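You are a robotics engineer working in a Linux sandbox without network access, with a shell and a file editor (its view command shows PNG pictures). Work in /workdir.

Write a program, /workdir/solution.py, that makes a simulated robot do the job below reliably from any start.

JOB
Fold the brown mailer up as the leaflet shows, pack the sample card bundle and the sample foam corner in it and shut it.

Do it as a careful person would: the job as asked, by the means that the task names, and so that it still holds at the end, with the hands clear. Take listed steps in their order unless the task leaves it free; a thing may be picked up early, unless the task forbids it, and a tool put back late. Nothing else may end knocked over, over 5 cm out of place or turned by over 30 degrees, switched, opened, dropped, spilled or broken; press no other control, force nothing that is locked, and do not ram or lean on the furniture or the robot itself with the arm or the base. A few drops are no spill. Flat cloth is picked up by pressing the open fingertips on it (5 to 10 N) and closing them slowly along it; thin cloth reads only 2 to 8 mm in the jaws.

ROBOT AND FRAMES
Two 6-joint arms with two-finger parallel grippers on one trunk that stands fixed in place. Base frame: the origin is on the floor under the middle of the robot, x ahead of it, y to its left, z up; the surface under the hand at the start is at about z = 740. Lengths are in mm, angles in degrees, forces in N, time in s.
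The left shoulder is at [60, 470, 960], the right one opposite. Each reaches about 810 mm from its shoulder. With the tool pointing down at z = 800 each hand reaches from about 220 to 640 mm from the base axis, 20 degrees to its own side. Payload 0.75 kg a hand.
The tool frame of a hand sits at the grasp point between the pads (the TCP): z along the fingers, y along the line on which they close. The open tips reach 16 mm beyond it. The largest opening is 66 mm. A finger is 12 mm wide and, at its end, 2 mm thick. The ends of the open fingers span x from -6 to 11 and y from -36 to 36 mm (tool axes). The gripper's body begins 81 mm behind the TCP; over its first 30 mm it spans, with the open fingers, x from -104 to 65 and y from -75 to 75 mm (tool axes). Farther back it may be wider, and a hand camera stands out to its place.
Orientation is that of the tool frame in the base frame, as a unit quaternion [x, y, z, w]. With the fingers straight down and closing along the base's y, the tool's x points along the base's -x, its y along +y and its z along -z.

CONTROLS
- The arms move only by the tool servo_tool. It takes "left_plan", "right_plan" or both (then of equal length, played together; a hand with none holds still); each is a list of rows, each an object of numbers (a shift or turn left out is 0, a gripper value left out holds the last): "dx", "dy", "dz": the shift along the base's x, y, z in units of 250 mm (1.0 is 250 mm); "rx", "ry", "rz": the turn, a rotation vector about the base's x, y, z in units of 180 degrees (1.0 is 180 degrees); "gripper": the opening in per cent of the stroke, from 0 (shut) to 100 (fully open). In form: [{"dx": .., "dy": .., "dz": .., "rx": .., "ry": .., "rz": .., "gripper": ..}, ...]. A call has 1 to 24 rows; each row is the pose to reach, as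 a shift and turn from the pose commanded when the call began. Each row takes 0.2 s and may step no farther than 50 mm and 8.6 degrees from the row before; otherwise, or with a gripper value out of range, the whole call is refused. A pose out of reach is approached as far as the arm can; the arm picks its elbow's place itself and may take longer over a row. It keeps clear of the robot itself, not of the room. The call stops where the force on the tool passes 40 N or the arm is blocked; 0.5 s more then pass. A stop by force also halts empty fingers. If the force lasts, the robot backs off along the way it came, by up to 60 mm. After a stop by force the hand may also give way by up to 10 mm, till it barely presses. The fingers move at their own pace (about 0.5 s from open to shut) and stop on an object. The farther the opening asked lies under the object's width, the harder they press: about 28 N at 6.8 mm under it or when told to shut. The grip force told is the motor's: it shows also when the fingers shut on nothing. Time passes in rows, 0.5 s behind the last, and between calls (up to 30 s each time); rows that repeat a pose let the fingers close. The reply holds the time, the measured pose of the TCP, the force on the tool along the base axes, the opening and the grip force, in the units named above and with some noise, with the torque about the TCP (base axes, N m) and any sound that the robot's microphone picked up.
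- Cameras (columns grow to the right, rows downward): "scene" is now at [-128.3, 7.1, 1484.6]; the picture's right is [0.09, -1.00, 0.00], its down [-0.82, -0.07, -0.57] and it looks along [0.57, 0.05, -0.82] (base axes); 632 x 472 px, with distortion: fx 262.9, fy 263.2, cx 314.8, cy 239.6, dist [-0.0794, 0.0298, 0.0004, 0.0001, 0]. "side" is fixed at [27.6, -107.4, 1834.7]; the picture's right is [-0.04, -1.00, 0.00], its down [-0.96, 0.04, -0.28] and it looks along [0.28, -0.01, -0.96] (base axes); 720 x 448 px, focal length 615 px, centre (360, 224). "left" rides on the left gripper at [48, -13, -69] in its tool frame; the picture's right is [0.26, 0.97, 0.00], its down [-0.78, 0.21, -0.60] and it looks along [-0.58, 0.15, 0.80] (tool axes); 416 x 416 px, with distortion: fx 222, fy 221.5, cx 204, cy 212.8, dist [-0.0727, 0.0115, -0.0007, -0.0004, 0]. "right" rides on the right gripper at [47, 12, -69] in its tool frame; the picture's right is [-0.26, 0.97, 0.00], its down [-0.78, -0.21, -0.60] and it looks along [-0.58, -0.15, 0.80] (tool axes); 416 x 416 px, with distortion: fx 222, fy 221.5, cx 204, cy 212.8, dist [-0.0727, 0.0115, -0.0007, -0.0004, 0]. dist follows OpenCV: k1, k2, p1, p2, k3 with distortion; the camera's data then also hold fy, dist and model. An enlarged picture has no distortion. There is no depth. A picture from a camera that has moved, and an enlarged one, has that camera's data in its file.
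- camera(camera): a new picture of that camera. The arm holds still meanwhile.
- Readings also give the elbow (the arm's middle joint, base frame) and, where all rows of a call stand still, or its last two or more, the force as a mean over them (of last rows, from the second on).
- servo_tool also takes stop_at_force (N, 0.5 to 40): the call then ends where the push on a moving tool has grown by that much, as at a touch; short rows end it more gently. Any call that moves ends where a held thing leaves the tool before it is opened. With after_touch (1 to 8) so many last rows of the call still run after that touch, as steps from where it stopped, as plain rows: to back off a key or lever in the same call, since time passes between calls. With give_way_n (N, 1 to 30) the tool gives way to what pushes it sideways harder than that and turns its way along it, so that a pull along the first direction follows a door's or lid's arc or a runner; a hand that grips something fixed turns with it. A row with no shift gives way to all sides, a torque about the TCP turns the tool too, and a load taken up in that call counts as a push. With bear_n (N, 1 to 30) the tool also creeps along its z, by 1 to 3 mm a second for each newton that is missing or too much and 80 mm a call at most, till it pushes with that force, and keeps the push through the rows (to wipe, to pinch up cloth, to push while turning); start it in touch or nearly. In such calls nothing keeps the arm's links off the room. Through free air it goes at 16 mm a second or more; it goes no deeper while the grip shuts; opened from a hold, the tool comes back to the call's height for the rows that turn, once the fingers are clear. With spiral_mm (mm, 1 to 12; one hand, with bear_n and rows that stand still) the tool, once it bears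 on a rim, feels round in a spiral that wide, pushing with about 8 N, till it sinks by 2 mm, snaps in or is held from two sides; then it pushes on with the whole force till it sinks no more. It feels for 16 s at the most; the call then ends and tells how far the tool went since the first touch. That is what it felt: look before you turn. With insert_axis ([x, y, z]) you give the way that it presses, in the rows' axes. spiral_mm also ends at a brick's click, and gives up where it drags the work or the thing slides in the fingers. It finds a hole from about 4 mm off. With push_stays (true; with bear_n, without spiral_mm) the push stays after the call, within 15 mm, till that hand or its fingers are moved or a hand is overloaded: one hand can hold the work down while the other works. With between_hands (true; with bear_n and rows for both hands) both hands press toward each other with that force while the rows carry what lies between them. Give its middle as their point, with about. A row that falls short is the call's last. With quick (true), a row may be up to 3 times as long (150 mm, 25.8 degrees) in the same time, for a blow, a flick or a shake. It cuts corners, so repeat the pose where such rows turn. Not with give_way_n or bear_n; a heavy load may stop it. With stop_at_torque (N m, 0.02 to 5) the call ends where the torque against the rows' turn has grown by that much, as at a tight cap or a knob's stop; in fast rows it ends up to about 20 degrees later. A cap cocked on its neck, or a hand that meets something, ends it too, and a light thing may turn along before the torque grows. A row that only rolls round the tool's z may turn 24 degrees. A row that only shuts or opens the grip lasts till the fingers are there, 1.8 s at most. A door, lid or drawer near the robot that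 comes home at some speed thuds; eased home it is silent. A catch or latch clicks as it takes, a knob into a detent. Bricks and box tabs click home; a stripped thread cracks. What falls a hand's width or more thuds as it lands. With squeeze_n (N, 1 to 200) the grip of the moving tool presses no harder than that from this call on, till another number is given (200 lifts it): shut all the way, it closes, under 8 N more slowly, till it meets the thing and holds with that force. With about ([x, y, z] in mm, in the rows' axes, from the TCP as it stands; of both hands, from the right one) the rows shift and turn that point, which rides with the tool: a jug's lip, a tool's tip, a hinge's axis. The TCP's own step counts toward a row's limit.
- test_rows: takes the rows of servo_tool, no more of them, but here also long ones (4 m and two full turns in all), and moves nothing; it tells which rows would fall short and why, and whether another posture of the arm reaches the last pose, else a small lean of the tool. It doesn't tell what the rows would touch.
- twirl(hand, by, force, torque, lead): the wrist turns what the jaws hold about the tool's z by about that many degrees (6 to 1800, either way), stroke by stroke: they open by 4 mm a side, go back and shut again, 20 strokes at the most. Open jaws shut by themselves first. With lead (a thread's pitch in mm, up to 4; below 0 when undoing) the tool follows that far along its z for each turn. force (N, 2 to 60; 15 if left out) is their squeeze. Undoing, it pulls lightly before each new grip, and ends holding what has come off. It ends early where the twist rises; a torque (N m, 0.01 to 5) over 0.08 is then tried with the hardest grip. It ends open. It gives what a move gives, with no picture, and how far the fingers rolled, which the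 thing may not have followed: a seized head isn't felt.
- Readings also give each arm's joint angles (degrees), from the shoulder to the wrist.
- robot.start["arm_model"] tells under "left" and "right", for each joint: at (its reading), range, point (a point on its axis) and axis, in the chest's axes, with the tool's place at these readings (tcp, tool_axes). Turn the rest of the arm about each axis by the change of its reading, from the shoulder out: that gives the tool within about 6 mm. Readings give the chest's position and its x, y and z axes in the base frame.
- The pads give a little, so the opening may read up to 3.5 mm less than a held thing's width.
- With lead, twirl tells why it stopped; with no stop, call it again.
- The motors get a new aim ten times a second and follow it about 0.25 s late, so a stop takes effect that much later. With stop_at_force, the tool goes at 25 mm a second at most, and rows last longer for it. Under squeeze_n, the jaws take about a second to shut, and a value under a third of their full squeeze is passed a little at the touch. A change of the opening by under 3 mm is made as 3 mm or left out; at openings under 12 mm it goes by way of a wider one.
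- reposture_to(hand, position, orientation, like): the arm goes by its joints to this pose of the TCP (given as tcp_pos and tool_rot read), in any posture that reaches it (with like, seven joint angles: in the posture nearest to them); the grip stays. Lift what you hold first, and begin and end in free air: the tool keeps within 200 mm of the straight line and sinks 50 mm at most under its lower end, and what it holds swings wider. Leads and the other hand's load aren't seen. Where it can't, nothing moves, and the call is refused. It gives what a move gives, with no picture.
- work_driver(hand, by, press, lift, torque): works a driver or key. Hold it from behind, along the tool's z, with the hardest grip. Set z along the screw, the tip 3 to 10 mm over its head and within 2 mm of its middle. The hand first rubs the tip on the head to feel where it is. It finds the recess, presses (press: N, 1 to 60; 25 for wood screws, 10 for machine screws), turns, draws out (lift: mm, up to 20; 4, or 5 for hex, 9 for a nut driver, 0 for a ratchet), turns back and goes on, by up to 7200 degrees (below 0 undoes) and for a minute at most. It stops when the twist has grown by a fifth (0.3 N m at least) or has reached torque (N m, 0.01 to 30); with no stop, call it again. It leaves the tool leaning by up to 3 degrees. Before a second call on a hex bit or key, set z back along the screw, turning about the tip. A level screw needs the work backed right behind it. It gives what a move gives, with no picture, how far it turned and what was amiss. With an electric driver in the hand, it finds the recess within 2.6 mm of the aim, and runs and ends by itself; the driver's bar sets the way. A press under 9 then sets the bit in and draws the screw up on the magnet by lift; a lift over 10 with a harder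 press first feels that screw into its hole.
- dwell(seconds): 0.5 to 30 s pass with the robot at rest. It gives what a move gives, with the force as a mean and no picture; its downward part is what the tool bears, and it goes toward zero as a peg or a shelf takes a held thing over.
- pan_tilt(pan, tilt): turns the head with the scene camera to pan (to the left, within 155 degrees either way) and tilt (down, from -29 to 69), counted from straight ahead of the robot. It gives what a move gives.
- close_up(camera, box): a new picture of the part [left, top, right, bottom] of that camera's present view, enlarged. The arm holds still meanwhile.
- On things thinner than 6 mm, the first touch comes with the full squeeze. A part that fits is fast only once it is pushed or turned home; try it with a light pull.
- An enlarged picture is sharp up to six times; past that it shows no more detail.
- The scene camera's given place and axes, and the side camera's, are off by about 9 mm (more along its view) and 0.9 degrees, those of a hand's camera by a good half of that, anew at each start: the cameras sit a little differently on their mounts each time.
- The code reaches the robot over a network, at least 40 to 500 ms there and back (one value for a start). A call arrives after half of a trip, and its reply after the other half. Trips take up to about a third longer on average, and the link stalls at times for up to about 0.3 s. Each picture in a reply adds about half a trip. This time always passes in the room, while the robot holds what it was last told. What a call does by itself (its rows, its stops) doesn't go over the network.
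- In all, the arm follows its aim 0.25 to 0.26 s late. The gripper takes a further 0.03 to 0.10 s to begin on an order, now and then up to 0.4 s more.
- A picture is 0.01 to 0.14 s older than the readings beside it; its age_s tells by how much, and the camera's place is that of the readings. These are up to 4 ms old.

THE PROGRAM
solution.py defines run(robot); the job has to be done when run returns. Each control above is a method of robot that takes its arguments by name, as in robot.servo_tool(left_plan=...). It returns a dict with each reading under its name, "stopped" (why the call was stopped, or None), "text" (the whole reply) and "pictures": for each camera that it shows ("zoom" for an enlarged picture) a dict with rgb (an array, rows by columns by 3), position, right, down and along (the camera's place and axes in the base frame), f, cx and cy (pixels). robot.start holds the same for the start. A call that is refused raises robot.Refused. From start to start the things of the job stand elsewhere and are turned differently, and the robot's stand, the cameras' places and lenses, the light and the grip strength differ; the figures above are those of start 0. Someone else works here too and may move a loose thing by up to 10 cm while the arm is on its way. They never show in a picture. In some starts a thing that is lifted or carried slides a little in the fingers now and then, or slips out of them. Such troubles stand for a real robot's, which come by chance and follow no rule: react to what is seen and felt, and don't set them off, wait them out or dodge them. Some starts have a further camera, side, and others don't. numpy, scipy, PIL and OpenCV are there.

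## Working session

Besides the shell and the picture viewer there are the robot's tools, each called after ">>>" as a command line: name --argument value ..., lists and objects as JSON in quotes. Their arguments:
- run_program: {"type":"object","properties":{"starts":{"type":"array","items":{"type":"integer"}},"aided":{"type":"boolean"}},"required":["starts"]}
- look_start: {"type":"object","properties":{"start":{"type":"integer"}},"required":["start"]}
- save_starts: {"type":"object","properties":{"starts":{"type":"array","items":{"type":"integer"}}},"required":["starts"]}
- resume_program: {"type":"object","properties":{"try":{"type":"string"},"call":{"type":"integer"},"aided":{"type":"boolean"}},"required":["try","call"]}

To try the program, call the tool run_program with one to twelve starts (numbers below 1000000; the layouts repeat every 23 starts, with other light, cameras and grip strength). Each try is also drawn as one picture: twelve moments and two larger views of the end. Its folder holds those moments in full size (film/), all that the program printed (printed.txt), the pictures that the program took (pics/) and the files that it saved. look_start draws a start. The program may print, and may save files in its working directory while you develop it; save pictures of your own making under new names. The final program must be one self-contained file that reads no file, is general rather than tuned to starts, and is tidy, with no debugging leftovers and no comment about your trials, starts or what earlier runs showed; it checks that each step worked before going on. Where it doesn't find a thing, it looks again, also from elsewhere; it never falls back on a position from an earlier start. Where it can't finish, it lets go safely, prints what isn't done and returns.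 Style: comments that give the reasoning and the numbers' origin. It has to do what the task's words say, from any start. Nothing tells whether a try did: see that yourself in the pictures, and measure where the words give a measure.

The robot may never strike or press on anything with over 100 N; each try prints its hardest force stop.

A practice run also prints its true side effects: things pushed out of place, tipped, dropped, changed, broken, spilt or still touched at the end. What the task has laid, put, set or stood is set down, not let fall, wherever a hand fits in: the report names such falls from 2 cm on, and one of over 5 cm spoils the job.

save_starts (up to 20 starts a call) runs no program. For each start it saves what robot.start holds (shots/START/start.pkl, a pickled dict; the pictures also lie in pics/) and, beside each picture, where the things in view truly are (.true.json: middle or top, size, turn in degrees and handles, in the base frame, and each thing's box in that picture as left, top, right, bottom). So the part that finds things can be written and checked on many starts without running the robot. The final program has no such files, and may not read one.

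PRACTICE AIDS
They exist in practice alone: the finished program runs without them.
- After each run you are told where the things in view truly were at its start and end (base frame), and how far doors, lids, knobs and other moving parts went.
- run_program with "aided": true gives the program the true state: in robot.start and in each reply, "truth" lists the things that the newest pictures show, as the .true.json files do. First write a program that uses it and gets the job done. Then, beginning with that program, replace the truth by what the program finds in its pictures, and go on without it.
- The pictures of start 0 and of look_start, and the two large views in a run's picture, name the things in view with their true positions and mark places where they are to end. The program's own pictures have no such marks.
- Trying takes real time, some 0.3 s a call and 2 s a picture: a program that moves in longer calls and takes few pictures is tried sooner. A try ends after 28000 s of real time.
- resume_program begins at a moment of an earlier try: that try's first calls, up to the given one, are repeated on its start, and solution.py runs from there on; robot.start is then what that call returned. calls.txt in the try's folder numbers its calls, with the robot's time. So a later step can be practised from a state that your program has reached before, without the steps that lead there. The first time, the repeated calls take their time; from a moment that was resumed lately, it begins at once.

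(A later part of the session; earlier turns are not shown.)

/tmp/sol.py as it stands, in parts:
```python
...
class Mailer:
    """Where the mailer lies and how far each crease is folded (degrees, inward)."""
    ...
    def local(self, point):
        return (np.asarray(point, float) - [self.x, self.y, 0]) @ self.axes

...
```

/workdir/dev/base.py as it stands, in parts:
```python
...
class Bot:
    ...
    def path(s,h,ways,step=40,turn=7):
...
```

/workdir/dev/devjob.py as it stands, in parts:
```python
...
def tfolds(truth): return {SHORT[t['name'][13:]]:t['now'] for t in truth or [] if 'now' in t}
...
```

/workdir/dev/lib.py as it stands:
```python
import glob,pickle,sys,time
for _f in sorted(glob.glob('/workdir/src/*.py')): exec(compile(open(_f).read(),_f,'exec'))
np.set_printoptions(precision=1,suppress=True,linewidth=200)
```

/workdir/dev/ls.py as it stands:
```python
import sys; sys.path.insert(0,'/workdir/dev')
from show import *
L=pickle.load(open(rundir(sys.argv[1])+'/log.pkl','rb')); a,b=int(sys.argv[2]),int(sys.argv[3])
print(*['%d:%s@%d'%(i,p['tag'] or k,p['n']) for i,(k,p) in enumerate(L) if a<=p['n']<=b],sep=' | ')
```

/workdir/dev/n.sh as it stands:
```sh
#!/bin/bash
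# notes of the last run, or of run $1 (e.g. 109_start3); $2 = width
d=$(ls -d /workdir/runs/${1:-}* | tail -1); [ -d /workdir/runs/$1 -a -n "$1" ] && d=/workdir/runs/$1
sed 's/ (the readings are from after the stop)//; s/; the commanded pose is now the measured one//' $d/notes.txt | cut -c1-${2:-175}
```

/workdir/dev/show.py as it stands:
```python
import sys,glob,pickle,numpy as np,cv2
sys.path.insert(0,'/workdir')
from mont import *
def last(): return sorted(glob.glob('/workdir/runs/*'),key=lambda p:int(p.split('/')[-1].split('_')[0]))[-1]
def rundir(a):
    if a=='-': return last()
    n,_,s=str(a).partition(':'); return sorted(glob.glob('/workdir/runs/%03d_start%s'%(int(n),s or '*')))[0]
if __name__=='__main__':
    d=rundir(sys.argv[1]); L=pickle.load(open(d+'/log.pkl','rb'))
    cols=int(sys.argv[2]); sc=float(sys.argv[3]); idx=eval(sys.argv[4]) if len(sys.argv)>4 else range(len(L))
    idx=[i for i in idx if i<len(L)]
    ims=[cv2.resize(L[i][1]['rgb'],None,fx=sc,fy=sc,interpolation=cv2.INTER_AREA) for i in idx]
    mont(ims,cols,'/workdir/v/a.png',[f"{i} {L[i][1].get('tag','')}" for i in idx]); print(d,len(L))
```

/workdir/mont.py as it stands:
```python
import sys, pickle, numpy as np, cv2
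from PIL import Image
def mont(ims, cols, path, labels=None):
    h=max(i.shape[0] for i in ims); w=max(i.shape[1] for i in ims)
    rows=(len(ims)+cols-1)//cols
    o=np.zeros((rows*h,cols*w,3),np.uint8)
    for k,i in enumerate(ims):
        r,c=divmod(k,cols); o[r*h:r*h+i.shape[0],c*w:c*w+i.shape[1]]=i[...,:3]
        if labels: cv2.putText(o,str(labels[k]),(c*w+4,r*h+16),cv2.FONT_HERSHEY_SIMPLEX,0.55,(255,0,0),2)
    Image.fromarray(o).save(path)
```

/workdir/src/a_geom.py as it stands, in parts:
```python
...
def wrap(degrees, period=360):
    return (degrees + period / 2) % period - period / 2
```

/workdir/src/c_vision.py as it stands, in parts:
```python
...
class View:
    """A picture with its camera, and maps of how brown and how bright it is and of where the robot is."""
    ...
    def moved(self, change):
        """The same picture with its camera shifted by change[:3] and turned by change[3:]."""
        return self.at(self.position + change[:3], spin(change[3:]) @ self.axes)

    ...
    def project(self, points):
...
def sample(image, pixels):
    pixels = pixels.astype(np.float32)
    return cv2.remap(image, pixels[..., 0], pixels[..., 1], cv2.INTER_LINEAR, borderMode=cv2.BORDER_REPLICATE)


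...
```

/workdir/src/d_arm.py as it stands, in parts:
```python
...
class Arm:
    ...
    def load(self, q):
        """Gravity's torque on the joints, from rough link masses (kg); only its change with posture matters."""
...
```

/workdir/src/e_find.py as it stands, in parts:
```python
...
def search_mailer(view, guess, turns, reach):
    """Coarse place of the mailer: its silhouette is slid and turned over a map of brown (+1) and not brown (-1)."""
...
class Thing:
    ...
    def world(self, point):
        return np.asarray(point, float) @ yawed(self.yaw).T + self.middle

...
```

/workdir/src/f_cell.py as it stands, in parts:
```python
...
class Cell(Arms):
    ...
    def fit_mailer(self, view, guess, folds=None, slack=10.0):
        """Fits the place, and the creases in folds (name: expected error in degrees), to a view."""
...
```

```bash
cd /workdir; for s in 17 0 1 7; do echo "=== $s"; dev/n.sh 110_start$s 190 | awk '/CK packed/{f=1} f' | head -48; done
```

```text
=== 17
CK packed 596
  132 l[-75,-21,64] w0 F[1,2,26] r[57,53,104] w48 F[3,-3,1] | li=85 lt=95 lid=-4 ri=86 rw=145 [335,13,-93,0] 
  pinched l[-75,-21,64] w0 F[0,0,27] r[48,54,103] w7 F[3,-3,3] | li=85 lt=95 ri=86 rw=172 [339,14,-91,0] 
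#625 look 342 15 -91 (+4 -1 -0 t0) rw=108/97 
  132 l[-57,52,104] w48 F[-3,-2,1] r[76,-20,63] w0 F[-3,2,23] | li=85 lw=132 ri=85 rt=95 rw=97 [338,15,-91,0] 
  pinched l[-51,59,104] w6 F[-3,-4,1] r[76,-19,63] w0 F[-1,1,27] | li=85 lw=172 ri=85 rt=95 rw=97 [340,14,-92,0] 
  75 l[-51,54,101] w8 F[-3,-3,11] | flap=68 li=85 lw=172 lid=15 rt=94 rw=97 [341,12,-92,3] 
  118 l[-50,56,102] w6 F[0,1,11] r[14,14,152] w0 F[1,-1,1] | flap=124 li=85 lw=172 lid=3 rt=94 rw=94 [341,12,-92,0] 
#675 look 349 6 -93 (+5 -1 -0 t0) flap=69/nan ~ rw=108/94
CK wings 675
  0/104 l[-88,-11,67] w0 F[0,0,24] r[15,38,161] w49 F[5,-2,2] | flap=108 li=85 lt=95 lw=104 rt=94 rw=94 [344,7,-93,0] 
  22/113 l[-88,-11,67] w0 F[1,0,24] r[13,5,137] w42 F[1,-3,6] | flap=115 li=85 lt=95 lw=103 lid=24 rt=94 rw=94 [344,7,-93,0] 
  50/118 l[-88,-11,67] w0 F[1,0,23] r[14,-13,103] w50 F[6,-6,10] | flap=115 li=85 lt=95 lw=103 lid=51 rt=94 rw=94 [344,7,-93,0] 
STOP 694 stopped in row 1 (right hand): the held thing left the tool
  67/112 l[-88,-11,68] w0 F[5,4,22] r[14,-24,82] w48 F[-3,-2,6] | flap=114 li=85 lt=95 lw=103 lid=71 ri=85 rt=94 rw=94 [344,7,-93,0] 
  80 l[-88,-12,68] w0 F[2,2,23] r[24,-32,73] w66 F[2,1,4] | flap=93 li=85 lt=95 lw=103 lid=86 ri=85 rt=94 rw=94 [344,7,-93,0] 
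  90 l[-88,-11,68] w0 F[3,3,21] r[25,-32,68] w65 F[5,1,26] | flap=88 li=85 lt=95 lw=103 lid=91 ri=85 rt=94 rw=94 [344,7,-93,0] 
#708 look 349 6 -93 (+5 -1 +0 t0)  
    shut? 0.96 0.0
CK shut 708
=== 0
CK packed 623
  132 l[-77,-20,62] w0 F[2,1,22] r[54,51,105] w48 F[2,1,4] | li=85 lt=95 lw=14 lid=30 rw=17 [339,18,-95,0] 
  pinched l[-77,-20,62] w0 F[1,1,24] r[45,48,104] w0 F[3,0,2] | li=85 lt=95 lw=16 lid=11 rw=36 [340,18,-94,0] 
#659 look 323 13 -102 (-3 -5 -0 t0) rw=19/17 
    drag (-75, -24, 65) (75, -24, 65)
#669 look 342 13 -91 (-3 -5 -0 t0)  
  132 l[-76,-21,62] w0 F[1,0,23] r[55,51,106] w47 F[5,2,2] | li=85 lt=95 lw=15 lid=31 [337,18,-96,0] 
  pinched l[-76,-21,62] w0 F[2,0,25] r[41,46,105] w0 F[4,-1,2] | li=85 lt=95 lw=16 lid=17 rw=37 [337,18,-95,0] 
#703 look 320 12 -103 (-4 -5 -0 t0) rw=27/26 
    drag (-75, -24, 65) (75, -24, 65)
#714 look 342 11 -92 (-4 -6 -1 t0)  
  132 l[-75,-21,63] w0 F[1,2,24] r[58,53,106] w48 F[3,-2,0] | li=85 lt=95 lid=-6 rw=132 [345,17,-92,0] 
  pinched l[-75,-21,63] w0 F[0,1,24] r[50,58,105] w6 F[5,-3,3] | li=85 lt=95 lid=-2 rw=172 [347,18,-90,0] 
#743 look 343 14 -90 (-4 -5 -0 t0) rw=92/94 
  132 l[-57,54,105] w48 F[-3,-1,1] r[76,-21,62] w0 F[-3,1,22] | li=85 lt=94 lw=134 lid=-5 ri=85 rt=95 [346,19,-90,1] 
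  pinched l[-50,59,104] w6 F[-6,-3,2] r[76,-21,62] w0 F[0,0,25] | li=85 lt=94 lw=172 ri=85 rt=95 [348,17,-92,1] 
  75 l[-51,55,100] w8 F[-4,-2,10] | flap=70 li=85 lt=94 lw=172 lid=14 [349,15,-91,3] 
  118 l[-51,56,101] w6 F[-1,0,10] r[16,14,152] w0 F[-1,1,3] | flap=124 li=85 lt=94 lw=172 ri=85 [349,15,-91,0] 
#795 look 350 5 -93 (-4 -6 -1 t0) flap=64/nan 
CK wings 795
  0/104 l[-90,-9,67] w0 F[0,1,21] r[13,38,161] w49 F[3,-2,3] | flap=108 li=85 lw=104 [354,11,-92,0] 
  22/113 l[-90,-10,66] w0 F[-1,2,21] r[14,7,139] w42 F[-3,0,2] | flap=115 li=85 lw=103 lid=24 [354,11,-92,0] 
  50/118 l[-90,-10,66] w0 F[-1,1,21] r[16,-15,100] w51 F[5,-6,8] | flap=115 li=85 lw=103 lid=52 ri=85 [354,11,-92,0] 
STOP 813 stopped in row 1 (right hand): the held thing left the tool
  67/112 l[-90,-9,66] w0 F[0,3,23] r[15,-24,84] w47 F[2,-3,0] | flap=113 lw=103 lid=69 ri=85 [354,11,-92,0] 
  80 l[-90,-9,66] w0 F[1,2,22] r[18,-33,77] w66 F[1,0,2] | lw=103 lid=82 [354,11,-92,0] 
  90 l[-90,-9,66] w0 F[2,2,20] r[18,-34,73] w66 F[4,-2,22] | flap=50 lw=103 lid=86 [354,11,-92,0] 
#834 look 329 417 -118 (+23 -9 -25 t65)  ~ lid=90/46 flap=90/55
    shut? 0.39 0.49
#835 look 329 419 -118 (+23 -7 -25 t65) lid=56/46 flap=69/55 
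    drag (-75, -24, 65) (75, -24, 65)
    TROUBLE the right arm does not reach [268. 352. 920.]
#839 look 328 420 -118 (+22 -9 -25 t66)  ~ lid=90/46 flap=90/55
    shut? 0.42 0.5
#840 look 329 421 -118 (+23 -8 -25 t66) lid=57/46 flap=73/55 
    drag (-75, -24, 65) (75, -24, 65)
    TROUBLE the right arm does not reach [267. 355. 920.]
#844 look 316 400 -118 (+10 -30 -25 t66)  ~ lid=90/46 flap=90/55
    shut? 0.42 0.41
#845 look 329 423 -118 (+23 -7 -25 t66) lid=56/46 flap=69/55 
FAILED the lid is not shut
=== 1
CK packed 611
  132 l[-76,-20,63] w0 F[0,1,27] r[58,55,105] w47 F[7,3,3] | li=86 lt=95 lw=12 lid=31 ri=86 rw=20 [341,14,-93,0] 
  pinched l[-76,-20,63] w0 F[0,1,27] r[46,52,104] w0 F[5,-3,3] | li=86 lt=95 lid=14 rw=33 [342,15,-92,0] 
#645 look 325 12 -100 (-1 -1 -0 t0) rw=21/21 
    drag (-75, -24, 65) (75, -24, 65)
#655 look 340 11 -93 (-2 -1 -1 t0)  
  132 l[-75,-21,63] w0 F[1,1,26] r[57,52,102] w48 F[3,-2,1] | li=85 lt=95 lid=-3 rw=135 [341,12,-93,0] 
  pinched l[-75,-20,63] w0 F[0,-1,27] r[50,57,104] w6 F[2,-1,0] | li=86 lt=94 lid=-0 rw=172 [343,14,-91,0] 
#684 look 340 13 -92 (-2 -2 -1 t0) rw=92/94 
  132 l[-59,54,104] w48 F[-4,-3,0] r[77,-19,63] w0 F[-2,2,24] | li=86 lw=136 lid=-4 ri=85 rt=95 [341,15,-91,0] 
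  pinched l[-51,59,104] w6 F[-6,-4,3] r[77,-19,63] w0 F[0,1,26] | li=86 lw=172 ri=85 rt=95 [343,13,-93,0] 
  75 l[-51,55,103] w7 F[-3,-1,12] | flap=73 li=86 lw=172 lid=14 rt=94 [344,12,-92,3] 
  118 l[-50,56,103] w6 F[-1,-1,12] r[14,12,153] w0 F[1,-1,4] | flap=122 li=86 lw=172 rt=94 [344,12,-92,1] 
#738 look 347 5 -94 (-1 -1 -0 t0) flap=64/nan 
CK wings 738
  0/104 l[-89,-10,67] w0 F[2,4,21] r[14,41,161] w49 F[3,-3,3] | flap=110 li=86 lt=95 lw=104 lid=4 rt=94 [348,7,-94,0] 
  22/113 l[-89,-10,67] w0 F[3,3,21] r[14,9,141] w42 F[-3,-2,4] | flap=115 li=86 lt=95 lw=104 lid=25 [348,7,-94,0] 
  50/118 l[-89,-10,67] w0 F[1,2,21] r[15,-16,100] w49 F[2,-4,2] | flap=115 li=86 lt=95 lw=103 lid=54 ri=85 [348,7,-94,0] 
  67/112 l[-89,-9,66] w0 F[3,3,22] r[14,-20,86] w46 F[2,-4,15] | flap=115 li=86 lt=95 lw=103 lid=70 ri=85 [349,7,-94,0] 
  80 l[-89,-9,66] w0 F[2,3,22] r[23,-31,75] w66 F[3,2,10] | flap=95 li=86 lt=95 lw=103 lid=84 [349,7,-94,0] 
  90 l[-89,-9,66] w0 F[4,4,18] r[23,-31,70] w65 F[7,0,33] | flap=91 li=86 lt=95 lw=103 lid=88 [349,7,-94,0] 
#773 look 347 6 -94 (-2 -1 -1 t0)  
    shut? 0.85 0.0
#774 look 347 5 -94 (-2 -2 -1 t0) lid=45/nan flap=44/nan 
  0/104 l[-89,-9,67] w0 F[2,1,22] r[16,-21,98] w49 F[3,-2,-1] | flap=97 li=86 lt=95 lw=103 lid=82 ri=85 [349,7,-93,0] 
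  22/113 l[-89,-9,67] w0 F[2,2,22] r[15,-19,108] w42 F[0,0,-2] | flap=97 li=86 lt=95 lw=103 lid=82 ri=85 [349,7,-93,0] 
  50/118 l[-89,-9,67] w0 F[1,2,22] r[15,-14,101] w48 F[2,0,1] | flap=97 li=86 lt=95 lw=103 lid=82 ri=85 [349,7,-93,0] 
  67/112 l[-89,-9,67] w0 F[0,1,22] r[15,-22,86] w48 F[0,1,3] | flap=96 li=86 lt=95 lw=103 lid=82 ri=85 [349,7,-93,0] 
  80 l[-89,-10,67] w0 F[3,2,21] r[17,-46,77] w66 F[4,-1,3] | flap=96 li=86 lt=95 lw=103 lid=83 [346,7,-95,0] 
  90 l[-89,-10,67] w0 F[3,4,20] r[17,-45,72] w65 F[6,-1,26] | flap=92 li=86 lt=95 lw=103 lid=88 [346,7,-95,0] 
#807 look 131 153 -90 (-173 -269 +3 t65)  
    shut? 0.86 0.0
CK shut 807
=== 7
CK packed 598
  132 l[-77,-22,63] w0 F[2,1,25] r[56,52,106] w47 F[5,1,2] | li=85 lt=95 lw=11 lid=32 rw=20 [337,14,-93,0] 
  pinched l[-77,-22,63] w0 F[0,0,26] r[42,47,106] w0 F[4,-2,4] | li=85 lt=95 lid=17 rw=33 [337,14,-93,0] 
#631 look 319 15 -100 (-6 +1 -1 t0) rw=21/21 
    drag (-75, -24, 65) (75, -24, 65)
#641 look 350 11 -91 (+1 -1 -1 t0)  
  132 l[-79,-20,63] w0 F[-11,-5,35] r[75,76,102] w47 F[14,4,2] | li=86 lt=95 rw=69 [356,18,-86,1] 
  pinched l[-79,-19,63] w0 F[-1,1,25] r[63,76,100] w0 F[3,-1,2] | li=86 lt=94 rw=57 [365,25,-80,0] 
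#675 look 341 14 -96 (+2 -1 -1 t0) rw=37/37 
  132 l[-76,-20,64] w0 F[0,1,24] r[56,51,104] w48 F[3,-1,1] | li=85 lt=95 lid=-4 ri=86 rw=136 [339,15,-95,0] 
  pinched l[-76,-20,64] w0 F[0,1,25] r[49,58,104] w6 F[4,-2,2] | li=85 lt=95 lid=-0 ri=86 rw=172 [341,16,-94,0] 
#701 look 342 16 -94 (+1 -2 -1 t0) rw=100/96 
  132 l[-57,52,104] w47 F[-5,2,3] r[76,-21,62] w0 F[-1,1,24] | lid=33 ri=86 rt=94 [334,19,-90,0] 
  pinched l[-46,54,104] w0 F[-5,-2,4] r[76,-21,62] w0 F[1,0,24] | lw=35 lid=11 ri=86 rt=94 [335,18,-91,0] 
  75 l[-52,51,89] w0 F[0,0,0] | li=85 lw=26 lid=20 [334,17,-90,0] 
  118 l[-52,50,88] w0 F[0,0,0] r[15,16,153] w0 F[1,1,-1] | li=85 lw=26 lid=20 [323,13,-97,0] 
#749 look 294 9 -95 (+0 -1 -1 t0) flap=88/nan ~ lw=95/27
CK wings 749
    drag (-75, -24, 65) (75, -24, 65)
#759 look 342 10 -90 (+2 -2 -1 t0)  ~ lw=95/27
  0/104 l[-90,-9,67] w0 F[3,3,20] r[15,48,163] w49 F[2,-2,0] | back=91 flap=1 lw=27 lid=6 rw=96 [340,12,-89,0] 
  22/113 l[-91,-8,67] w0 F[0,4,21] r[17,14,143] w42 F[10,-2,16] | back=88 flap=1 lw=26 lid=20 rw=96 [341,13,-89,0] 
  50/118 l[-93,-8,67] w0 F[0,2,22] r[11,-16,103] w47 F[-5,0,3] | flap=-21 lw=-16 lid=52 rw=96 [342,15,-88,0] 
  67/112 l[-93,-8,67] w0 F[-1,2,23] r[13,-21,87] w47 F[-2,-1,9] | flap=-35 lw=-27 lid=65 rw=96 [342,15,-88,0] 
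  80 l[-93,-8,67] w0 F[-1,1,23] r[15,-31,81] w66 F[-4,6,9] | flap=-63 lw=-36 lid=77 rw=96 [342,15,-88,0] 
  90 l[-93,-8,67] w0 F[-1,2,21] r[15,-32,73] w66 F[-5,5,21] | flap=-74 lw=-42 lid=86 rw=95 [342,15,-88,0] 
#799 look 126 86 -90 (-176 -354 -1 t74)  ~ lt=90/81 lw=95/-14 lid=90/40 back=79/91 flap=90/-36
    shut? 0.86 0.0
CK shut 799
```

```bash
cd /workdir; python3 dev/show.py 110:7 3 0.8 "[159,160,161,162,163,164]"
```

```text
/workdir/runs/110_start7 178
```

View /workdir/v/a.png

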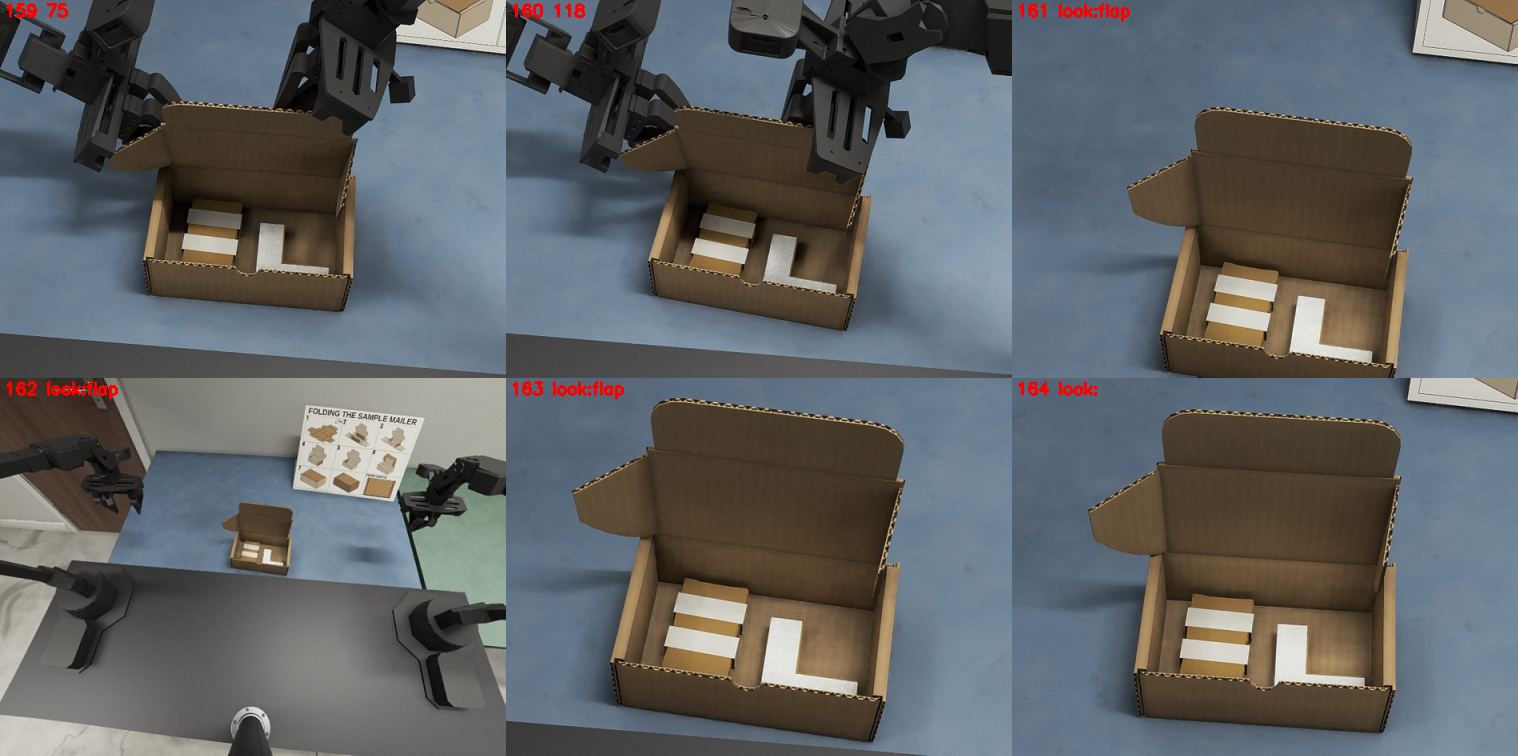

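```bash
cd /workdir; cat > dev/t64.py <<'E'
import sys,pickle,glob,numpy as np
sys.path.insert(0,'/workdir/dev'); sys.path.insert(0,'/workdir')
from devjob import *
for d in sorted(glob.glob('/workdir/runs/%s_start*'%sys.argv[1])):
    try: L=pickle.load(open(d+'/log.pkl','rb'))
    except Exception: continue
    last=None
    for c,p in L:
        T={t['name']:t for t in p.get('truth') or []}
        if 'brown mailer' not in T or not p['tag'].startswith('look'): continue
        m=T['brown mailer']; M=Mailer(*m['centre'][:2],m['yaw']); s=''
        for n in T:
            if n.startswith('sample'):
                q=M.local(np.array(T[n]['centre'])-TABLE)
                if abs(q[0])<90 and abs(q[1])<60: s+=' %s %s yaw%.0f'%(n[7],np.round(q).astype(int).tolist(),wrap(T[n]['yaw']-M.yaw)); sz=T[n].get('size')
        if s and s!=last and m['tilt']<3: print(d[-8:],p['n'],s); last=s
print(sz)
E
python3 dev/t64.py 110 | awk '{k=$1; if(c[k]++<4) print}'; grep -n "SHAPES\|THICK\|outline" src/e_find.py | head
```

```text
0_start0 596  c [-40, 2, 11] yaw-3
0_start0 623  c [-38, 1, 11] yaw-3 f [43, -14, 11] yaw0
0_start0 657  c [-38, 1, 11] yaw-2 f [42, -11, 12] yaw1
0_start0 669  c [-38, 2, 11] yaw-3 f [42, -11, 11] yaw1
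0_start1 586  c [-40, 2, 11] yaw-3
0_start1 611  c [-39, 1, 11] yaw-3 f [44, -10, 11] yaw-1
0_start1 643  c [-40, 1, 11] yaw-3 f [44, -8, 12] yaw0
0_start1 655  c [-40, 1, 11] yaw-3 f [44, -8, 11] yaw-1
_start10 569  c [-41, 3, 11] yaw-2
_start10 626  c [-41, 3, 11] yaw-2 f [39, 9, 11] yaw-90
_start10 661  c [-41, 6, 11] yaw-2 f [42, 5, 12] yaw-93
_start10 675  c [-42, 5, 11] yaw-2 f [44, 4, 12] yaw-93
_start17 572  c [-41, 4, 11] yaw177
_start17 596  c [-41, 4, 11] yaw177 f [41, -9, 11] yaw-1
_start17 625  c [-40, 3, 11] yaw178 f [42, -9, 12] yaw0
_start17 675  c [-41, 3, 11] yaw178 f [42, -9, 11] yaw-1
0_start4 566  c [-40, 4, 11] yaw-1
0_start4 590  c [-39, 4, 11] yaw-1 f [41, -11, 11] yaw0
0_start4 622  c [-39, 4, 11] yaw-1 f [41, -11, 12] yaw0
0_start4 671  c [-40, 4, 11] yaw0 f [41, -11, 11] yaw0
0_start7 573  c [-40, 3, 11] yaw-2
0_start7 598  c [-39, 4, 11] yaw-2 f [42, -11, 11] yaw0
0_start7 629  c [-40, 3, 11] yaw-1 f [41, -9, 12] yaw1
0_start7 641  c [-40, 3, 11] yaw-2 f [41, -10, 11] yaw0
0_start8 558  c [-42, 5, 11] yaw177
0_start8 583  c [-41, 5, 11] yaw177 f [41, -5, 11] yaw0
0_start8 613  c [-41, 4, 11] yaw177 f [41, -3, 12] yaw1
0_start8 625  c [-42, 4, 11] yaw177 f [40, -3, 11] yaw1
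[70.0, 70.0, 17.0]
24:            rays = PANELS[name]['outline'] @ R[:, :2].T + t - view.position
43:    """Convex outline, as rows and columns, of those patches of a map that have at least so many cells."""
50:def depth_in(outline, points):
52:    outline = np.asarray(outline, np.float32)
53:    return np.array([cv2.pointPolygonTest(outline, (float(x), float(y)), True) for x, y in np.atleast_2d(points)[:, :2]])
70:    """The table top and the leaflet that stands on it, as outlines from above."""
80:            corners = ((PANELS[name]['outline'] @ R[:, :2].T + t)[:, :2] - origin) / cell
94:        def covered(*outlines):
96:            for points in outlines:
101:        shape = covered(*[PANELS[name]['outline'] @ R[:, :2].T + t for name, (R, t) in mailer.placed().items()])
```

```bash
cd /workdir; cat src/e_find.py | sed -n 1,125p
```

```text
# ---------------------------------------------------------------- finding things
TABLE_TINT = -0.082                  # how brown the table is; the board is 0.14 and grey is 0


def table_map(view, image, xs, ys, height=0.0):
    """An image of the view laid out on a level plane: rows follow xs, columns follow ys."""
    grid = np.stack([*np.meshgrid(xs, ys, indexing='ij'), np.full((len(xs), len(ys)), height)], -1)
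    pixels = view.project(grid)
    return sample(image, pixels) * (view.inside(pixels) if image.ndim == 2 else view.inside(pixels)[..., None])


def search_mailer(view, guess, turns, reach):
    """Coarse place of the mailer: its silhouette is slid and turned over a map of brown (+1) and not brown (-1)."""
    cell, half = 4.0, 100
    count = int(reach / cell) + half
    xs, ys = (middle + cell * np.arange(-count, count + 1) for middle in (guess.x, guess.y))
    evidence = np.clip((view.brown - 0.06) / 0.05, -1, 1) * (1 - view.robot)
    evidence = table_map(view, evidence.astype(np.float32), xs, ys)
    evidence[xs < 215] = 0                           # the robot's deck hides the near part
    best = (-np.inf, None)
    for turn in turns:
        shape = np.zeros((2 * half + 1, 2 * half + 1), np.uint8)
        for name, (R, t) in Mailer(guess.x, guess.y, guess.yaw + turn, guess.folds).placed().items():
            rays = PANELS[name]['outline'] @ R[:, :2].T + t - view.position
            corners = (view.position - rays * view.position[2] / rays[:, 2:])[:, :2] - [guess.x, guess.y]
            cv2.fillPoly(shape, [np.round(corners[:, ::-1] / cell + half).astype(np.int32)], 1)
        # A rim of the opposite sign keeps the shape from settling inside something larger, such as the door.
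        shape = 2.0 * shape - cv2.dilate(shape, np.ones((9, 9), np.uint8))
        _, score, _, (column, row) = cv2.minMaxLoc(cv2.matchTemplate(evidence, shape.astype(np.float32), cv2.TM_CCORR))
        if score > best[0]:
            best = (score, Mailer(xs[row + half], ys[column + half], wrap(guess.yaw + turn), guess.folds))
    return best[1]


def white_balance(view):
    """Gains for red, green and blue that take out a camera's colour cast, judged by the blue table top."""
    tint = np.percentile(table_map(view, view.brown, np.arange(250, 550, 5), np.arange(-350, 350, 5)), 25)
    change = (TABLE_TINT - tint) / 0.57              # red and blue make up 0.57 of brown's denominator
    return 1 + change, 1, 1 - change


def hull_of(mask, least):
    """Convex outline, as rows and columns, of those patches of a map that have at least so many cells."""
    patches = cv2.findContours(cv2.morphologyEx(mask.astype(np.uint8), cv2.MORPH_OPEN, np.ones((3, 3), np.uint8)),
                               cv2.RETR_EXTERNAL, cv2.CHAIN_APPROX_SIMPLE)[0]
    patches = [patch for patch in patches if cv2.contourArea(patch) > least]
    return cv2.convexHull(np.vstack(patches))[:, 0, ::-1].copy() if patches else np.zeros((1, 2), np.int32)


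def depth_in(outline, points):
    """How far each point lies inside a polygon (below zero: outside)."""
    outline = np.asarray(outline, np.float32)
    return np.array([cv2.pointPolygonTest(outline, (float(x), float(y)), True) for x, y in np.atleast_2d(points)[:, :2]])


# The gripper's rail, its two cameras, the wrist and the roots of the fingers as boxes (least and greatest x, y, z) in the tool frame.
HAND_BOXES = np.array([[(-25, -77, -110), (25, 77, -81)], [(30, -30, -105), (68, 30, -62)],
                       [(-104, -23, -150), (-25, 23, -95)], [(-30, -30, -220), (30, 30, -110)],
                       [(-18, -20, -81), (23, 20, -30)]], float)
HAND_CORNERS = np.array([(x, y, z) for box in HAND_BOXES for x in box[:, 0] for y in box[:, 1] for z in box[:, 2]])


def off_hand(way, points):
    """Least distance of some points from the body of a hand."""
    local = ((points - way.p) @ way.R)[:, None]
    return np.linalg.norm(np.maximum(HAND_BOXES[:, 0] - local, local - HAND_BOXES[:, 1]).clip(0), axis=2).min()


class Room:
    """The table top and the leaflet that stands on it, as outlines from above."""

    def __init__(self, view, blank):
        cell, origin = 5.0, np.array([180.0, -800.0])
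        xs, ys = origin[0] + cell * np.arange(160), origin[1] + cell * np.arange(320)
        brown, robot = table_map(view, view.brown, xs, ys), table_map(view, view.robot, xs, ys)
        blue = brown < 0.55 * TABLE_TINT
        table = cv2.boxPoints(cv2.minAreaRect(hull_of(blue, 400)))
        bare = cv2.fillConvexPoly(np.zeros(blue.shape, np.uint8), np.int32(table[:, ::-1]), 1)
        for name, (R, t) in blank.placed().items():
            corners = ((PANELS[name]['outline'] @ R[:, :2].T + t)[:, :2] - origin) / cell
            cv2.fillPoly(bare, [np.int32(corners[:, ::-1].round())], 0)
        # The leaflet is what covers the table without being blue or brown and is larger than the foam corner.
        white = (cv2.erode(bare, np.ones((9, 9))) > 0) & (np.abs(brown - 0.035) < 0.06) & (robot < 0.5) & (xs > 250)[:, None]
        self.table, self.leaflet = origin + cell * table, origin + cell * hull_of(white, 250)

    def off_leaflet(self, points):
        """Distance of points from the leaflet, which leans back by a fifth of its height."""
        points = np.atleast_2d(points)
        away = points[:, :2] / np.linalg.norm(points[:, :2], axis=1, keepdims=True)
        return -depth_in(self.leaflet, points[:, :2] - 0.2 * points[:, 2:] * away).max()

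    def misfit(self, view, mailer):
        """The area in cm^2, within 45 mm of the mailer's silhouette, where picture and model clearly disagree."""
        def covered(*outlines):
            mask = np.zeros(view.brown.shape, np.uint8)
            for points in outlines:
                cv2.fillPoly(mask, [np.int32(view.project(points).round())], 1)
            return mask

        scale = view.scale(mailer)
        shape = covered(*[PANELS[name]['outline'] @ R[:, :2].T + t for name, (R, t) in mailer.placed().items()])
        table, leaflet = (covered(outline @ np.eye(2, 3)) for outline in (self.table, self.leaflet))
        outside, inside = (cv2.distanceTransform(mask, cv2.DIST_L2, 3) / scale for mask in (1 - shape, shape))
        wrong = ((outside > 5) & (outside < 45) & (table > leaflet) & (view.brown > 0.09)) | ((inside > 5) & (view.brown < 0.5 * TABLE_TINT))
        return (wrong & (view.robot < 0.1)).sum() / (10 * scale) ** 2

    def clearance(self, way):
        """How far a hand stays from the leaflet and from the robot's deck (edge at x = 185, top at z = 93)."""
        corners = way.p + HAND_CORNERS @ way.R.T
        return min(self.off_leaflet(corners), (corners - [185, 0, 93])[:, ::2].max(1).min())


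THICK = 17.0                         # height of both things to be packed
BLUE, CARD, WHITE = (85, 110, 140), (170, 135, 90), (215, 215, 210)


def block(x0, x1, y0, y1):
    return np.array([(x0, y0), (x1, y0), (x1, y1), (x0, y1)], float)


# Each thing from above, as coloured blocks in mm.
LOOKS = {'card bundle': [(block(-25, 25, -45, 45), (160, 110, 55)), (block(-26.5, 26.5, 12.3, 30.5), WHITE),
                         (block(-26.5, 26.5, -18.2, 0), WHITE)],
         'foam corner': [(block(-35, 35, -35, -11), WHITE), (block(-35, -11, -35, 35), WHITE)]}
```

```bash
cd /workdir; python3 dev/ls.py 110:1 765 776; python3 dev/ls.py 110:17 700 710; cat > dev/t65.py <<'E'
import sys,pickle,numpy as np,cv2
sys.path.insert(0,'/workdir/dev'); sys.path.insert(0,'/workdir')
from show import *
# t65.py cols scale run:start@call ...
ims=[];tags=[]
for a in sys.argv[3:]:
    r,n=a.split('@'); L=pickle.load(open(rundir(r)+'/log.pkl','rb'))
    p=min((p for k,p in L),key=lambda p:abs(p['n']-int(n))); sc=float(sys.argv[2])
    ims.append(cv2.resize(p['rgb'],None,fx=sc,fy=sc,interpolation=cv2.INTER_AREA)); tags.append(a+' '+p['tag'])
mont(ims,int(sys.argv[1]),'/workdir/v/a.png',tags)
E
python3 dev/t65.py 2 1 110:1@773 110:17@708
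```

```text
170:80@765 | 171:90@767 | 172:look:@773 | 173:look:lid,flap@774
160:90@700 | 161:look:@708
```

View /workdir/v/a.png

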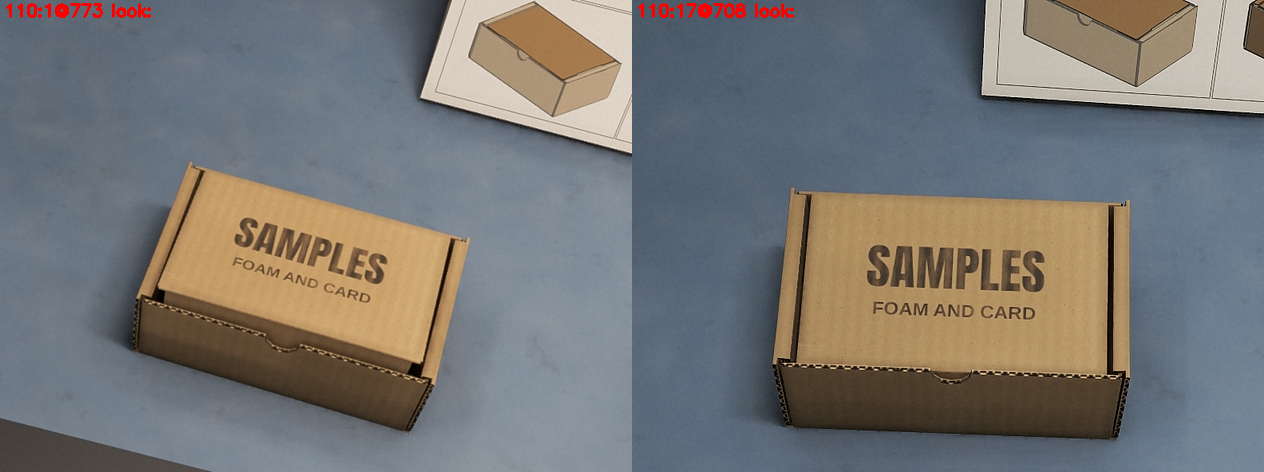

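```bash
cd /workdir; sed -n 60,192p src/c_vision.py
```

```text
            along, count = unit(b - a), max(1, int(np.linalg.norm(b - a) / spacing))
            for part in (np.arange(count) + 0.5) / count:
                rows.append([number, *(a + part * (b - a)), BOARD / 2, sense * along[1], -sense * along[0], 0, i in panel['cut']])
    rows = np.array(rows, float)
    return rows[:, 0].astype(int), rows[:, 1:4], rows[:, 4:7], rows[:, 7] > 0


EDGE_PANEL, EDGE_PLACE, EDGE_OUTWARD, EDGE_CUT = make_edges()


def edge_points(mailer, eye):
    """The edge points in the room and their directions: on the face turned to the eye, but on the outside of a wall."""
    placed = list(mailer.placed().values())
    R = np.array([p[0] for p in placed])[EDGE_PANEL]
    points = np.einsum('nij,nj->ni', R, EDGE_PLACE) + np.array([p[1] for p in placed])[EDGE_PANEL]
    normal = R[:, :, 2] * np.sign(((eye - points) * R[:, :, 2]).sum(1))[:, None]
    face = np.where(np.abs(R[:, 2:, 2]) < 0.4, -R[:, :, 2], normal)
    return points + face * BOARD / 2, np.einsum('nij,nj->ni', R, EDGE_OUTWARD), normal


def first_hit(mailer, eye, points):
    """For the rays from the eye through the points: the first panel met (or -1), and how far beyond the point."""
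    rays = points - eye
    nearest, panel_hit = np.full(len(points), np.inf), np.full(len(points), -1)
    for number, (name, (R, t)) in enumerate(mailer.placed().items()):
        origin, d = (eye - t) @ R, rays @ R
        reach = (BOARD / 2 - origin[2]) / np.where(np.abs(d[:, 2]) < 1e-9, 1e-9, d[:, 2])
        x, y = (origin[:2] + reach[:, None] * d[:, :2]).T[..., None]
        a = PANELS[name]['outline']
        b = np.roll(a, -1, 0)
        crossing = ((a[:, 1] > y) != (b[:, 1] > y)) & (x < a[:, 0] + (y - a[:, 1]) * (b[:, 0] - a[:, 0]) / (b[:, 1] - a[:, 1] + 1e-9))
        hit = (crossing.sum(1) % 2 == 1) & (reach > 0) & (reach < nearest)
        nearest[hit], panel_hit[hit] = reach[hit], number
    return panel_hit, (nearest - 1) * np.linalg.norm(rays, axis=1)


def seen_edges(view, mailer):
    """The edge points that the view should show: numbers, pixels, outward picture directions, is it the outline."""
    points, outward, normal = edge_points(mailer, view.position)
    pixels = view.project(points)
    along = view.project(points + np.cross(normal, outward)) - pixels
    across = np.c_[along[:, 1], -along[:, 0]] / (np.linalg.norm(along, axis=1, keepdims=True) + 1e-9)
    across *= np.sign(((view.project(points + outward) - pixels) * across).sum(1))[:, None]
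    ray = points - view.position
    ray /= np.linalg.norm(ray, axis=1, keepdims=True)
    aside = across @ view.axes[:, :2].T
    front, depth = first_hit(mailer, view.position, points - 2 * outward)
    visible = view.inside(pixels) & ((front == EDGE_PANEL) | (depth > -3)) & (np.abs((ray * normal).sum(1)) > 0.06)
    behind = first_hit(mailer, view.position, points + 5 * aside)[0]
    chosen = np.flatnonzero(visible & (np.linalg.norm(along, axis=1) > 0.05))
    return chosen, pixels[chosen], across[chosen], behind[chosen] < 0


def find_outline(view, pixels, across, reach):
    """Looks across the expected outline, up to reach pixels, for the step from brown to not brown."""
    steps = np.arange(-reach - 1.5, reach + 1.6, 0.5)
    line = pixels[:, None] + across[:, None] * steps[:, None]
    brown = sample(view.brown, line)
    free = (sample(view.robot, line) < 0.1) & view.inside(line)
    fall, steps = (brown[:, :-6] - brown[:, 6:]) * free[:, 3:-3], steps[3:-3]
    best = (np.minimum(fall, 0.25) * (1 - 0.3 * np.abs(steps) / reach) + 0.1 * fall).argmax(1).clip(2, len(steps) - 3)
    near = np.take_along_axis(fall, best[:, None] + np.arange(-2, 3), 1)
    weight = near.clip(0) ** 4 + 1e-12
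    offset = steps[best] + 0.5 * weight @ np.arange(-2, 3) / weight.sum(1)
    found = (near[:, 2] > 0.07) & (near[:, 0] > 0) & (near[:, 4] > 0)
    return pixels + across * offset[:, None], found, free[:, len(steps) // 2 + 3]


def fit_outline(scene, spread, reaches):
    """Fits parameters so that the model's outline lies on the pictured one.

    scene(parameters) gives the view and the mailer; spread is how far each parameter may be expected to be from
    zero. Returns the parameters, their information matrix, the number of outline points that agree, and their share.
    """
    spread = np.asarray(spread, float)
    x, prior = np.zeros(len(spread)), np.diag(spread ** -2)
    for reach in reaches:
        view, mailer = scene(x)
        chosen, pixels, across, outline = seen_edges(view, mailer)
        if outline.sum() < 10:
            return x, prior, 0, 0.0
        target, found, free = find_outline(view, pixels[outline], across[outline], reach)
        chosen, target, across = chosen[outline][found], target[found], across[outline][found]

        def misses(parameters):
            v, m = scene(parameters)
            return ((v.project(edge_points(m, v.position)[0][chosen]) - target) * across).sum(1)

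        miss = misses(x)
        slope = np.stack([(misses(x + d) - miss) / d.sum() for d in np.diag(spread / 100)], 1)
        step = np.zeros(len(x))
        for k in range(5):
            # Cauchy weights with a shrinking scale: stray matches count less and less.
            scale = max(reach / (2 + 2 * k), 0.6)
            weight = 0.25 / (scale ** 2 + (miss + slope @ step) ** 2)
            information = slope.T @ (slope * weight[:, None]) + prior
            step = -np.linalg.solve(information, slope.T @ (weight * miss) + prior @ x)
        x = x + step
    agree = int((np.abs(miss + slope @ step) < 1.5).sum())
    return x, information, agree, agree / max(free.sum(), agree, 1)


def carried(name):
    """A panel and all that hang on it."""
    names = [name]
    for other, panel in PANELS.items():
        if panel['parent'] in names:
            names.append(other)
    return names


def contrast(view, scale):
    """Structure tensor (xx, xy, yy) of the colours' logarithms, per mm; scale is in pixels per mm."""
    logs = cv2.GaussianBlur(np.log(view.rgb + 20), (0, 0), 0.5 * scale)
    dy, dx = np.gradient(logs * scale, axis=(0, 1))
    return cv2.GaussianBlur(np.dstack([(dx * dx).mean(2), (dx * dy).mean(2), (dy * dy).mean(2)]), (0, 0), 1.0 * scale)


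def edge_support(view, tensor, mailer, name):
    """How well the picture bears out the free edges and the outline of a panel and of what hangs on it."""
    chosen, pixels, across, outline = seen_edges(view, mailer)
    keep = np.isin(EDGE_PANEL[chosen], [list(PANELS).index(n) for n in carried(name)]) & (EDGE_CUT[chosen] | outline)
    if not keep.any():
        return 0.0
    pixels, (nx, ny), outline = pixels[keep, None], across[keep].T, outline[keep]
    xx, xy, yy = sample(tensor, pixels)[:, 0].T
    sharp = np.sqrt(np.maximum(xx * nx * nx + 2 * xy * nx * ny + yy * ny * ny, 0))
    gap = across[keep, None] * 3.5 * view.scale(mailer)
    inner, outer = sample(view.brown, pixels - gap)[:, 0], sample(view.brown, pixels + gap)[:, 0]
    support = np.minimum(sharp / 0.06, 1) + outline * np.clip((inner - outer) / 0.12, 0, 1) - 0.5 * (1 + outline) - (inner < 0.04)
    return float(support @ (sample(view.robot, pixels)[:, 0] < 0.1))
```

```bash
cd /workdir; cat > dev/t66.py <<'E'
import sys,pickle,glob,numpy as np
sys.path.insert(0,'/workdir/dev'); sys.path.insert(0,'/workdir')
from devjob import *
for d in sorted(glob.glob('/workdir/runs/%s_start*'%sys.argv[1])):
    try: L=pickle.load(open(d+'/log.pkl','rb'))
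    except Exception: continue
    for c,p in L:
        if not p['tag'].startswith('look') or not p.get('guess') or p['guess'][3]['lid']!=90 or c!='scene_zoom': continue
        v=View(p,p.get('gains',(1,1,1))).moved(p['scene_error']); g=Mailer(*p['guess'])
        j=object.__new__(Cell); m=search_mailer(v,g,range(-44,45,4),130); m=j.fit_mailer(v,m,dict(back=5,lid=5,flap=5),6)[0]; m=j.fit_mailer(v,m,dict(back=5,lid=5,flap=5),4)[0]
        Y=np.arange(-62,-33,2); top=np.stack(np.broadcast_arrays(np.r_[-70:-16:1,17:71:1],np.r_[Y,0,20,40][:,None],66),-1)
        b=sample(v.bright,v.project(m.world(top))); r=np.percentile(b,75,axis=1)
        f=tfolds(p['truth']); print(d[-11:],p['n'],'lid',f.get('lid'),'fit %.0f %.0f'%(m.folds['lid'],m.folds['back']),np.round(100*r/r[-3:].mean()).astype(int).tolist())
E
python3 dev/t66.py '1*'; python3 dev/t66.py '09*'
```

```text
/102_start2 745 lid None fit 86 92 [49, 85, 94, 93, 99, 103, 103, 102, 103, 102, 102, 102, 101, 101, 101, 99, 100, 101]
/102_start2 773 lid None fit 83 91 [49, 87, 89, 93, 99, 103, 103, 103, 103, 103, 102, 102, 102, 101, 101, 99, 100, 101]
/102_start2 801 lid None fit 83 91 [49, 86, 86, 92, 99, 103, 103, 103, 103, 102, 103, 102, 101, 101, 101, 99, 100, 101]
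/110_start0 829 lid 46.1 fit 90 91 [100, 100, 100, 100, 101, 101, 101, 101, 102, 102, 102, 102, 102, 102, 102, 101, 100, 99]
/110_start0 831 lid 46.1 fit 90 91 [100, 100, 100, 100, 100, 100, 100, 100, 100, 100, 100, 100, 100, 100, 100, 100, 100, 100]
/110_start0 833 lid 46.0 fit 90 91 [111, 111, 111, 111, 112, 113, 113, 112, 113, 113, 112, 112, 111, 110, 112, 104, 99, 97]
/110_start0 837 lid 45.9 fit 90 87 [81, 81, 81, 80, 80, 79, 79, 78, 78, 78, 78, 78, 80, 79, 80, 100, 100, 100]
/110_start0 839 lid 45.9 fit 90 86 [81, 81, 81, 80, 79, 79, 78, 78, 78, 78, 77, 78, 79, 78, 80, 100, 100, 101]
/110_start0 842 lid 45.9 fit 90 85 [81, 79, 79, 79, 78, 78, 78, 77, 76, 76, 76, 76, 76, 77, 77, 101, 101, 99]
/110_start0 844 lid 45.9 fit 90 85 [80, 80, 80, 79, 78, 78, 78, 77, 77, 76, 77, 75, 77, 77, 78, 101, 101, 99]
/110_start1 773 lid None fit 87 91 [48, 63, 67, 36, 45, 50, 50, 51, 86, 96, 99, 102, 103, 102, 102, 100, 99, 101]
/110_start1 802 lid 82.5 fit 90 89 [101, 101, 101, 101, 101, 101, 101, 101, 101, 101, 101, 101, 101, 101, 101, 101, 100, 99]
/110_start1 804 lid 82.5 fit 90 89 [100, 100, 100, 100, 100, 100, 100, 100, 100, 100, 100, 100, 100, 100, 100, 100, 100, 100]
/110_start1 806 lid 82.5 fit 90 89 [100, 100, 100, 100, 100, 100, 100, 100, 100, 100, 100, 100, 100, 100, 100, 100, 100, 100]
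110_start17 708 lid None fit 85 92 [46, 84, 94, 93, 99, 103, 103, 102, 102, 102, 101, 102, 101, 101, 101, 99, 100, 101]
/110_start4 709 lid 91.2 fit 90 94 [101, 101, 101, 101, 101, 101, 101, 101, 101, 101, 101, 101, 101, 101, 101, 101, 100, 99]
/110_start4 711 lid 91.2 fit 90 94 [100, 100, 100, 100, 100, 100, 100, 100, 100, 100, 100, 100, 100, 100, 100, 100, 100, 100]
/110_start4 713 lid 91.2 fit 90 94 [113, 112, 112, 111, 111, 111, 111, 111, 111, 111, 111, 111, 111, 111, 111, 102, 100, 98]
/110_start4 717 lid 91.2 fit 88 81 [76, 76, 75, 75, 75, 75, 74, 75, 74, 74, 75, 75, 75, 77, 102, 113, 75, 112]
/110_start4 720 lid 91.2 fit 89 78 [76, 76, 76, 76, 75, 75, 74, 75, 75, 75, 75, 75, 75, 77, 101, 113, 75, 113]
/110_start7 794 lid 39.7 fit 90 79 [101, 101, 101, 101, 101, 101, 101, 101, 101, 101, 101, 101, 101, 101, 101, 101, 100, 98]
/110_start7 796 lid 39.7 fit 90 79 [100, 100, 100, 100, 100, 100, 100, 100, 100, 100, 100, 100, 100, 100, 100, 100, 100, 100]
/110_start7 798 lid 39.7 fit 90 79 [100, 100, 100, 100, 100, 100, 100, 100, 100, 100, 100, 100, 100, 100, 100, 100, 100, 100]
/110_start8 792 lid None fit 86 91 [46, 51, 48, 33, 40, 46, 49, 50, 52, 51, 49, 86, 95, 99, 103, 99, 100, 101]
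```

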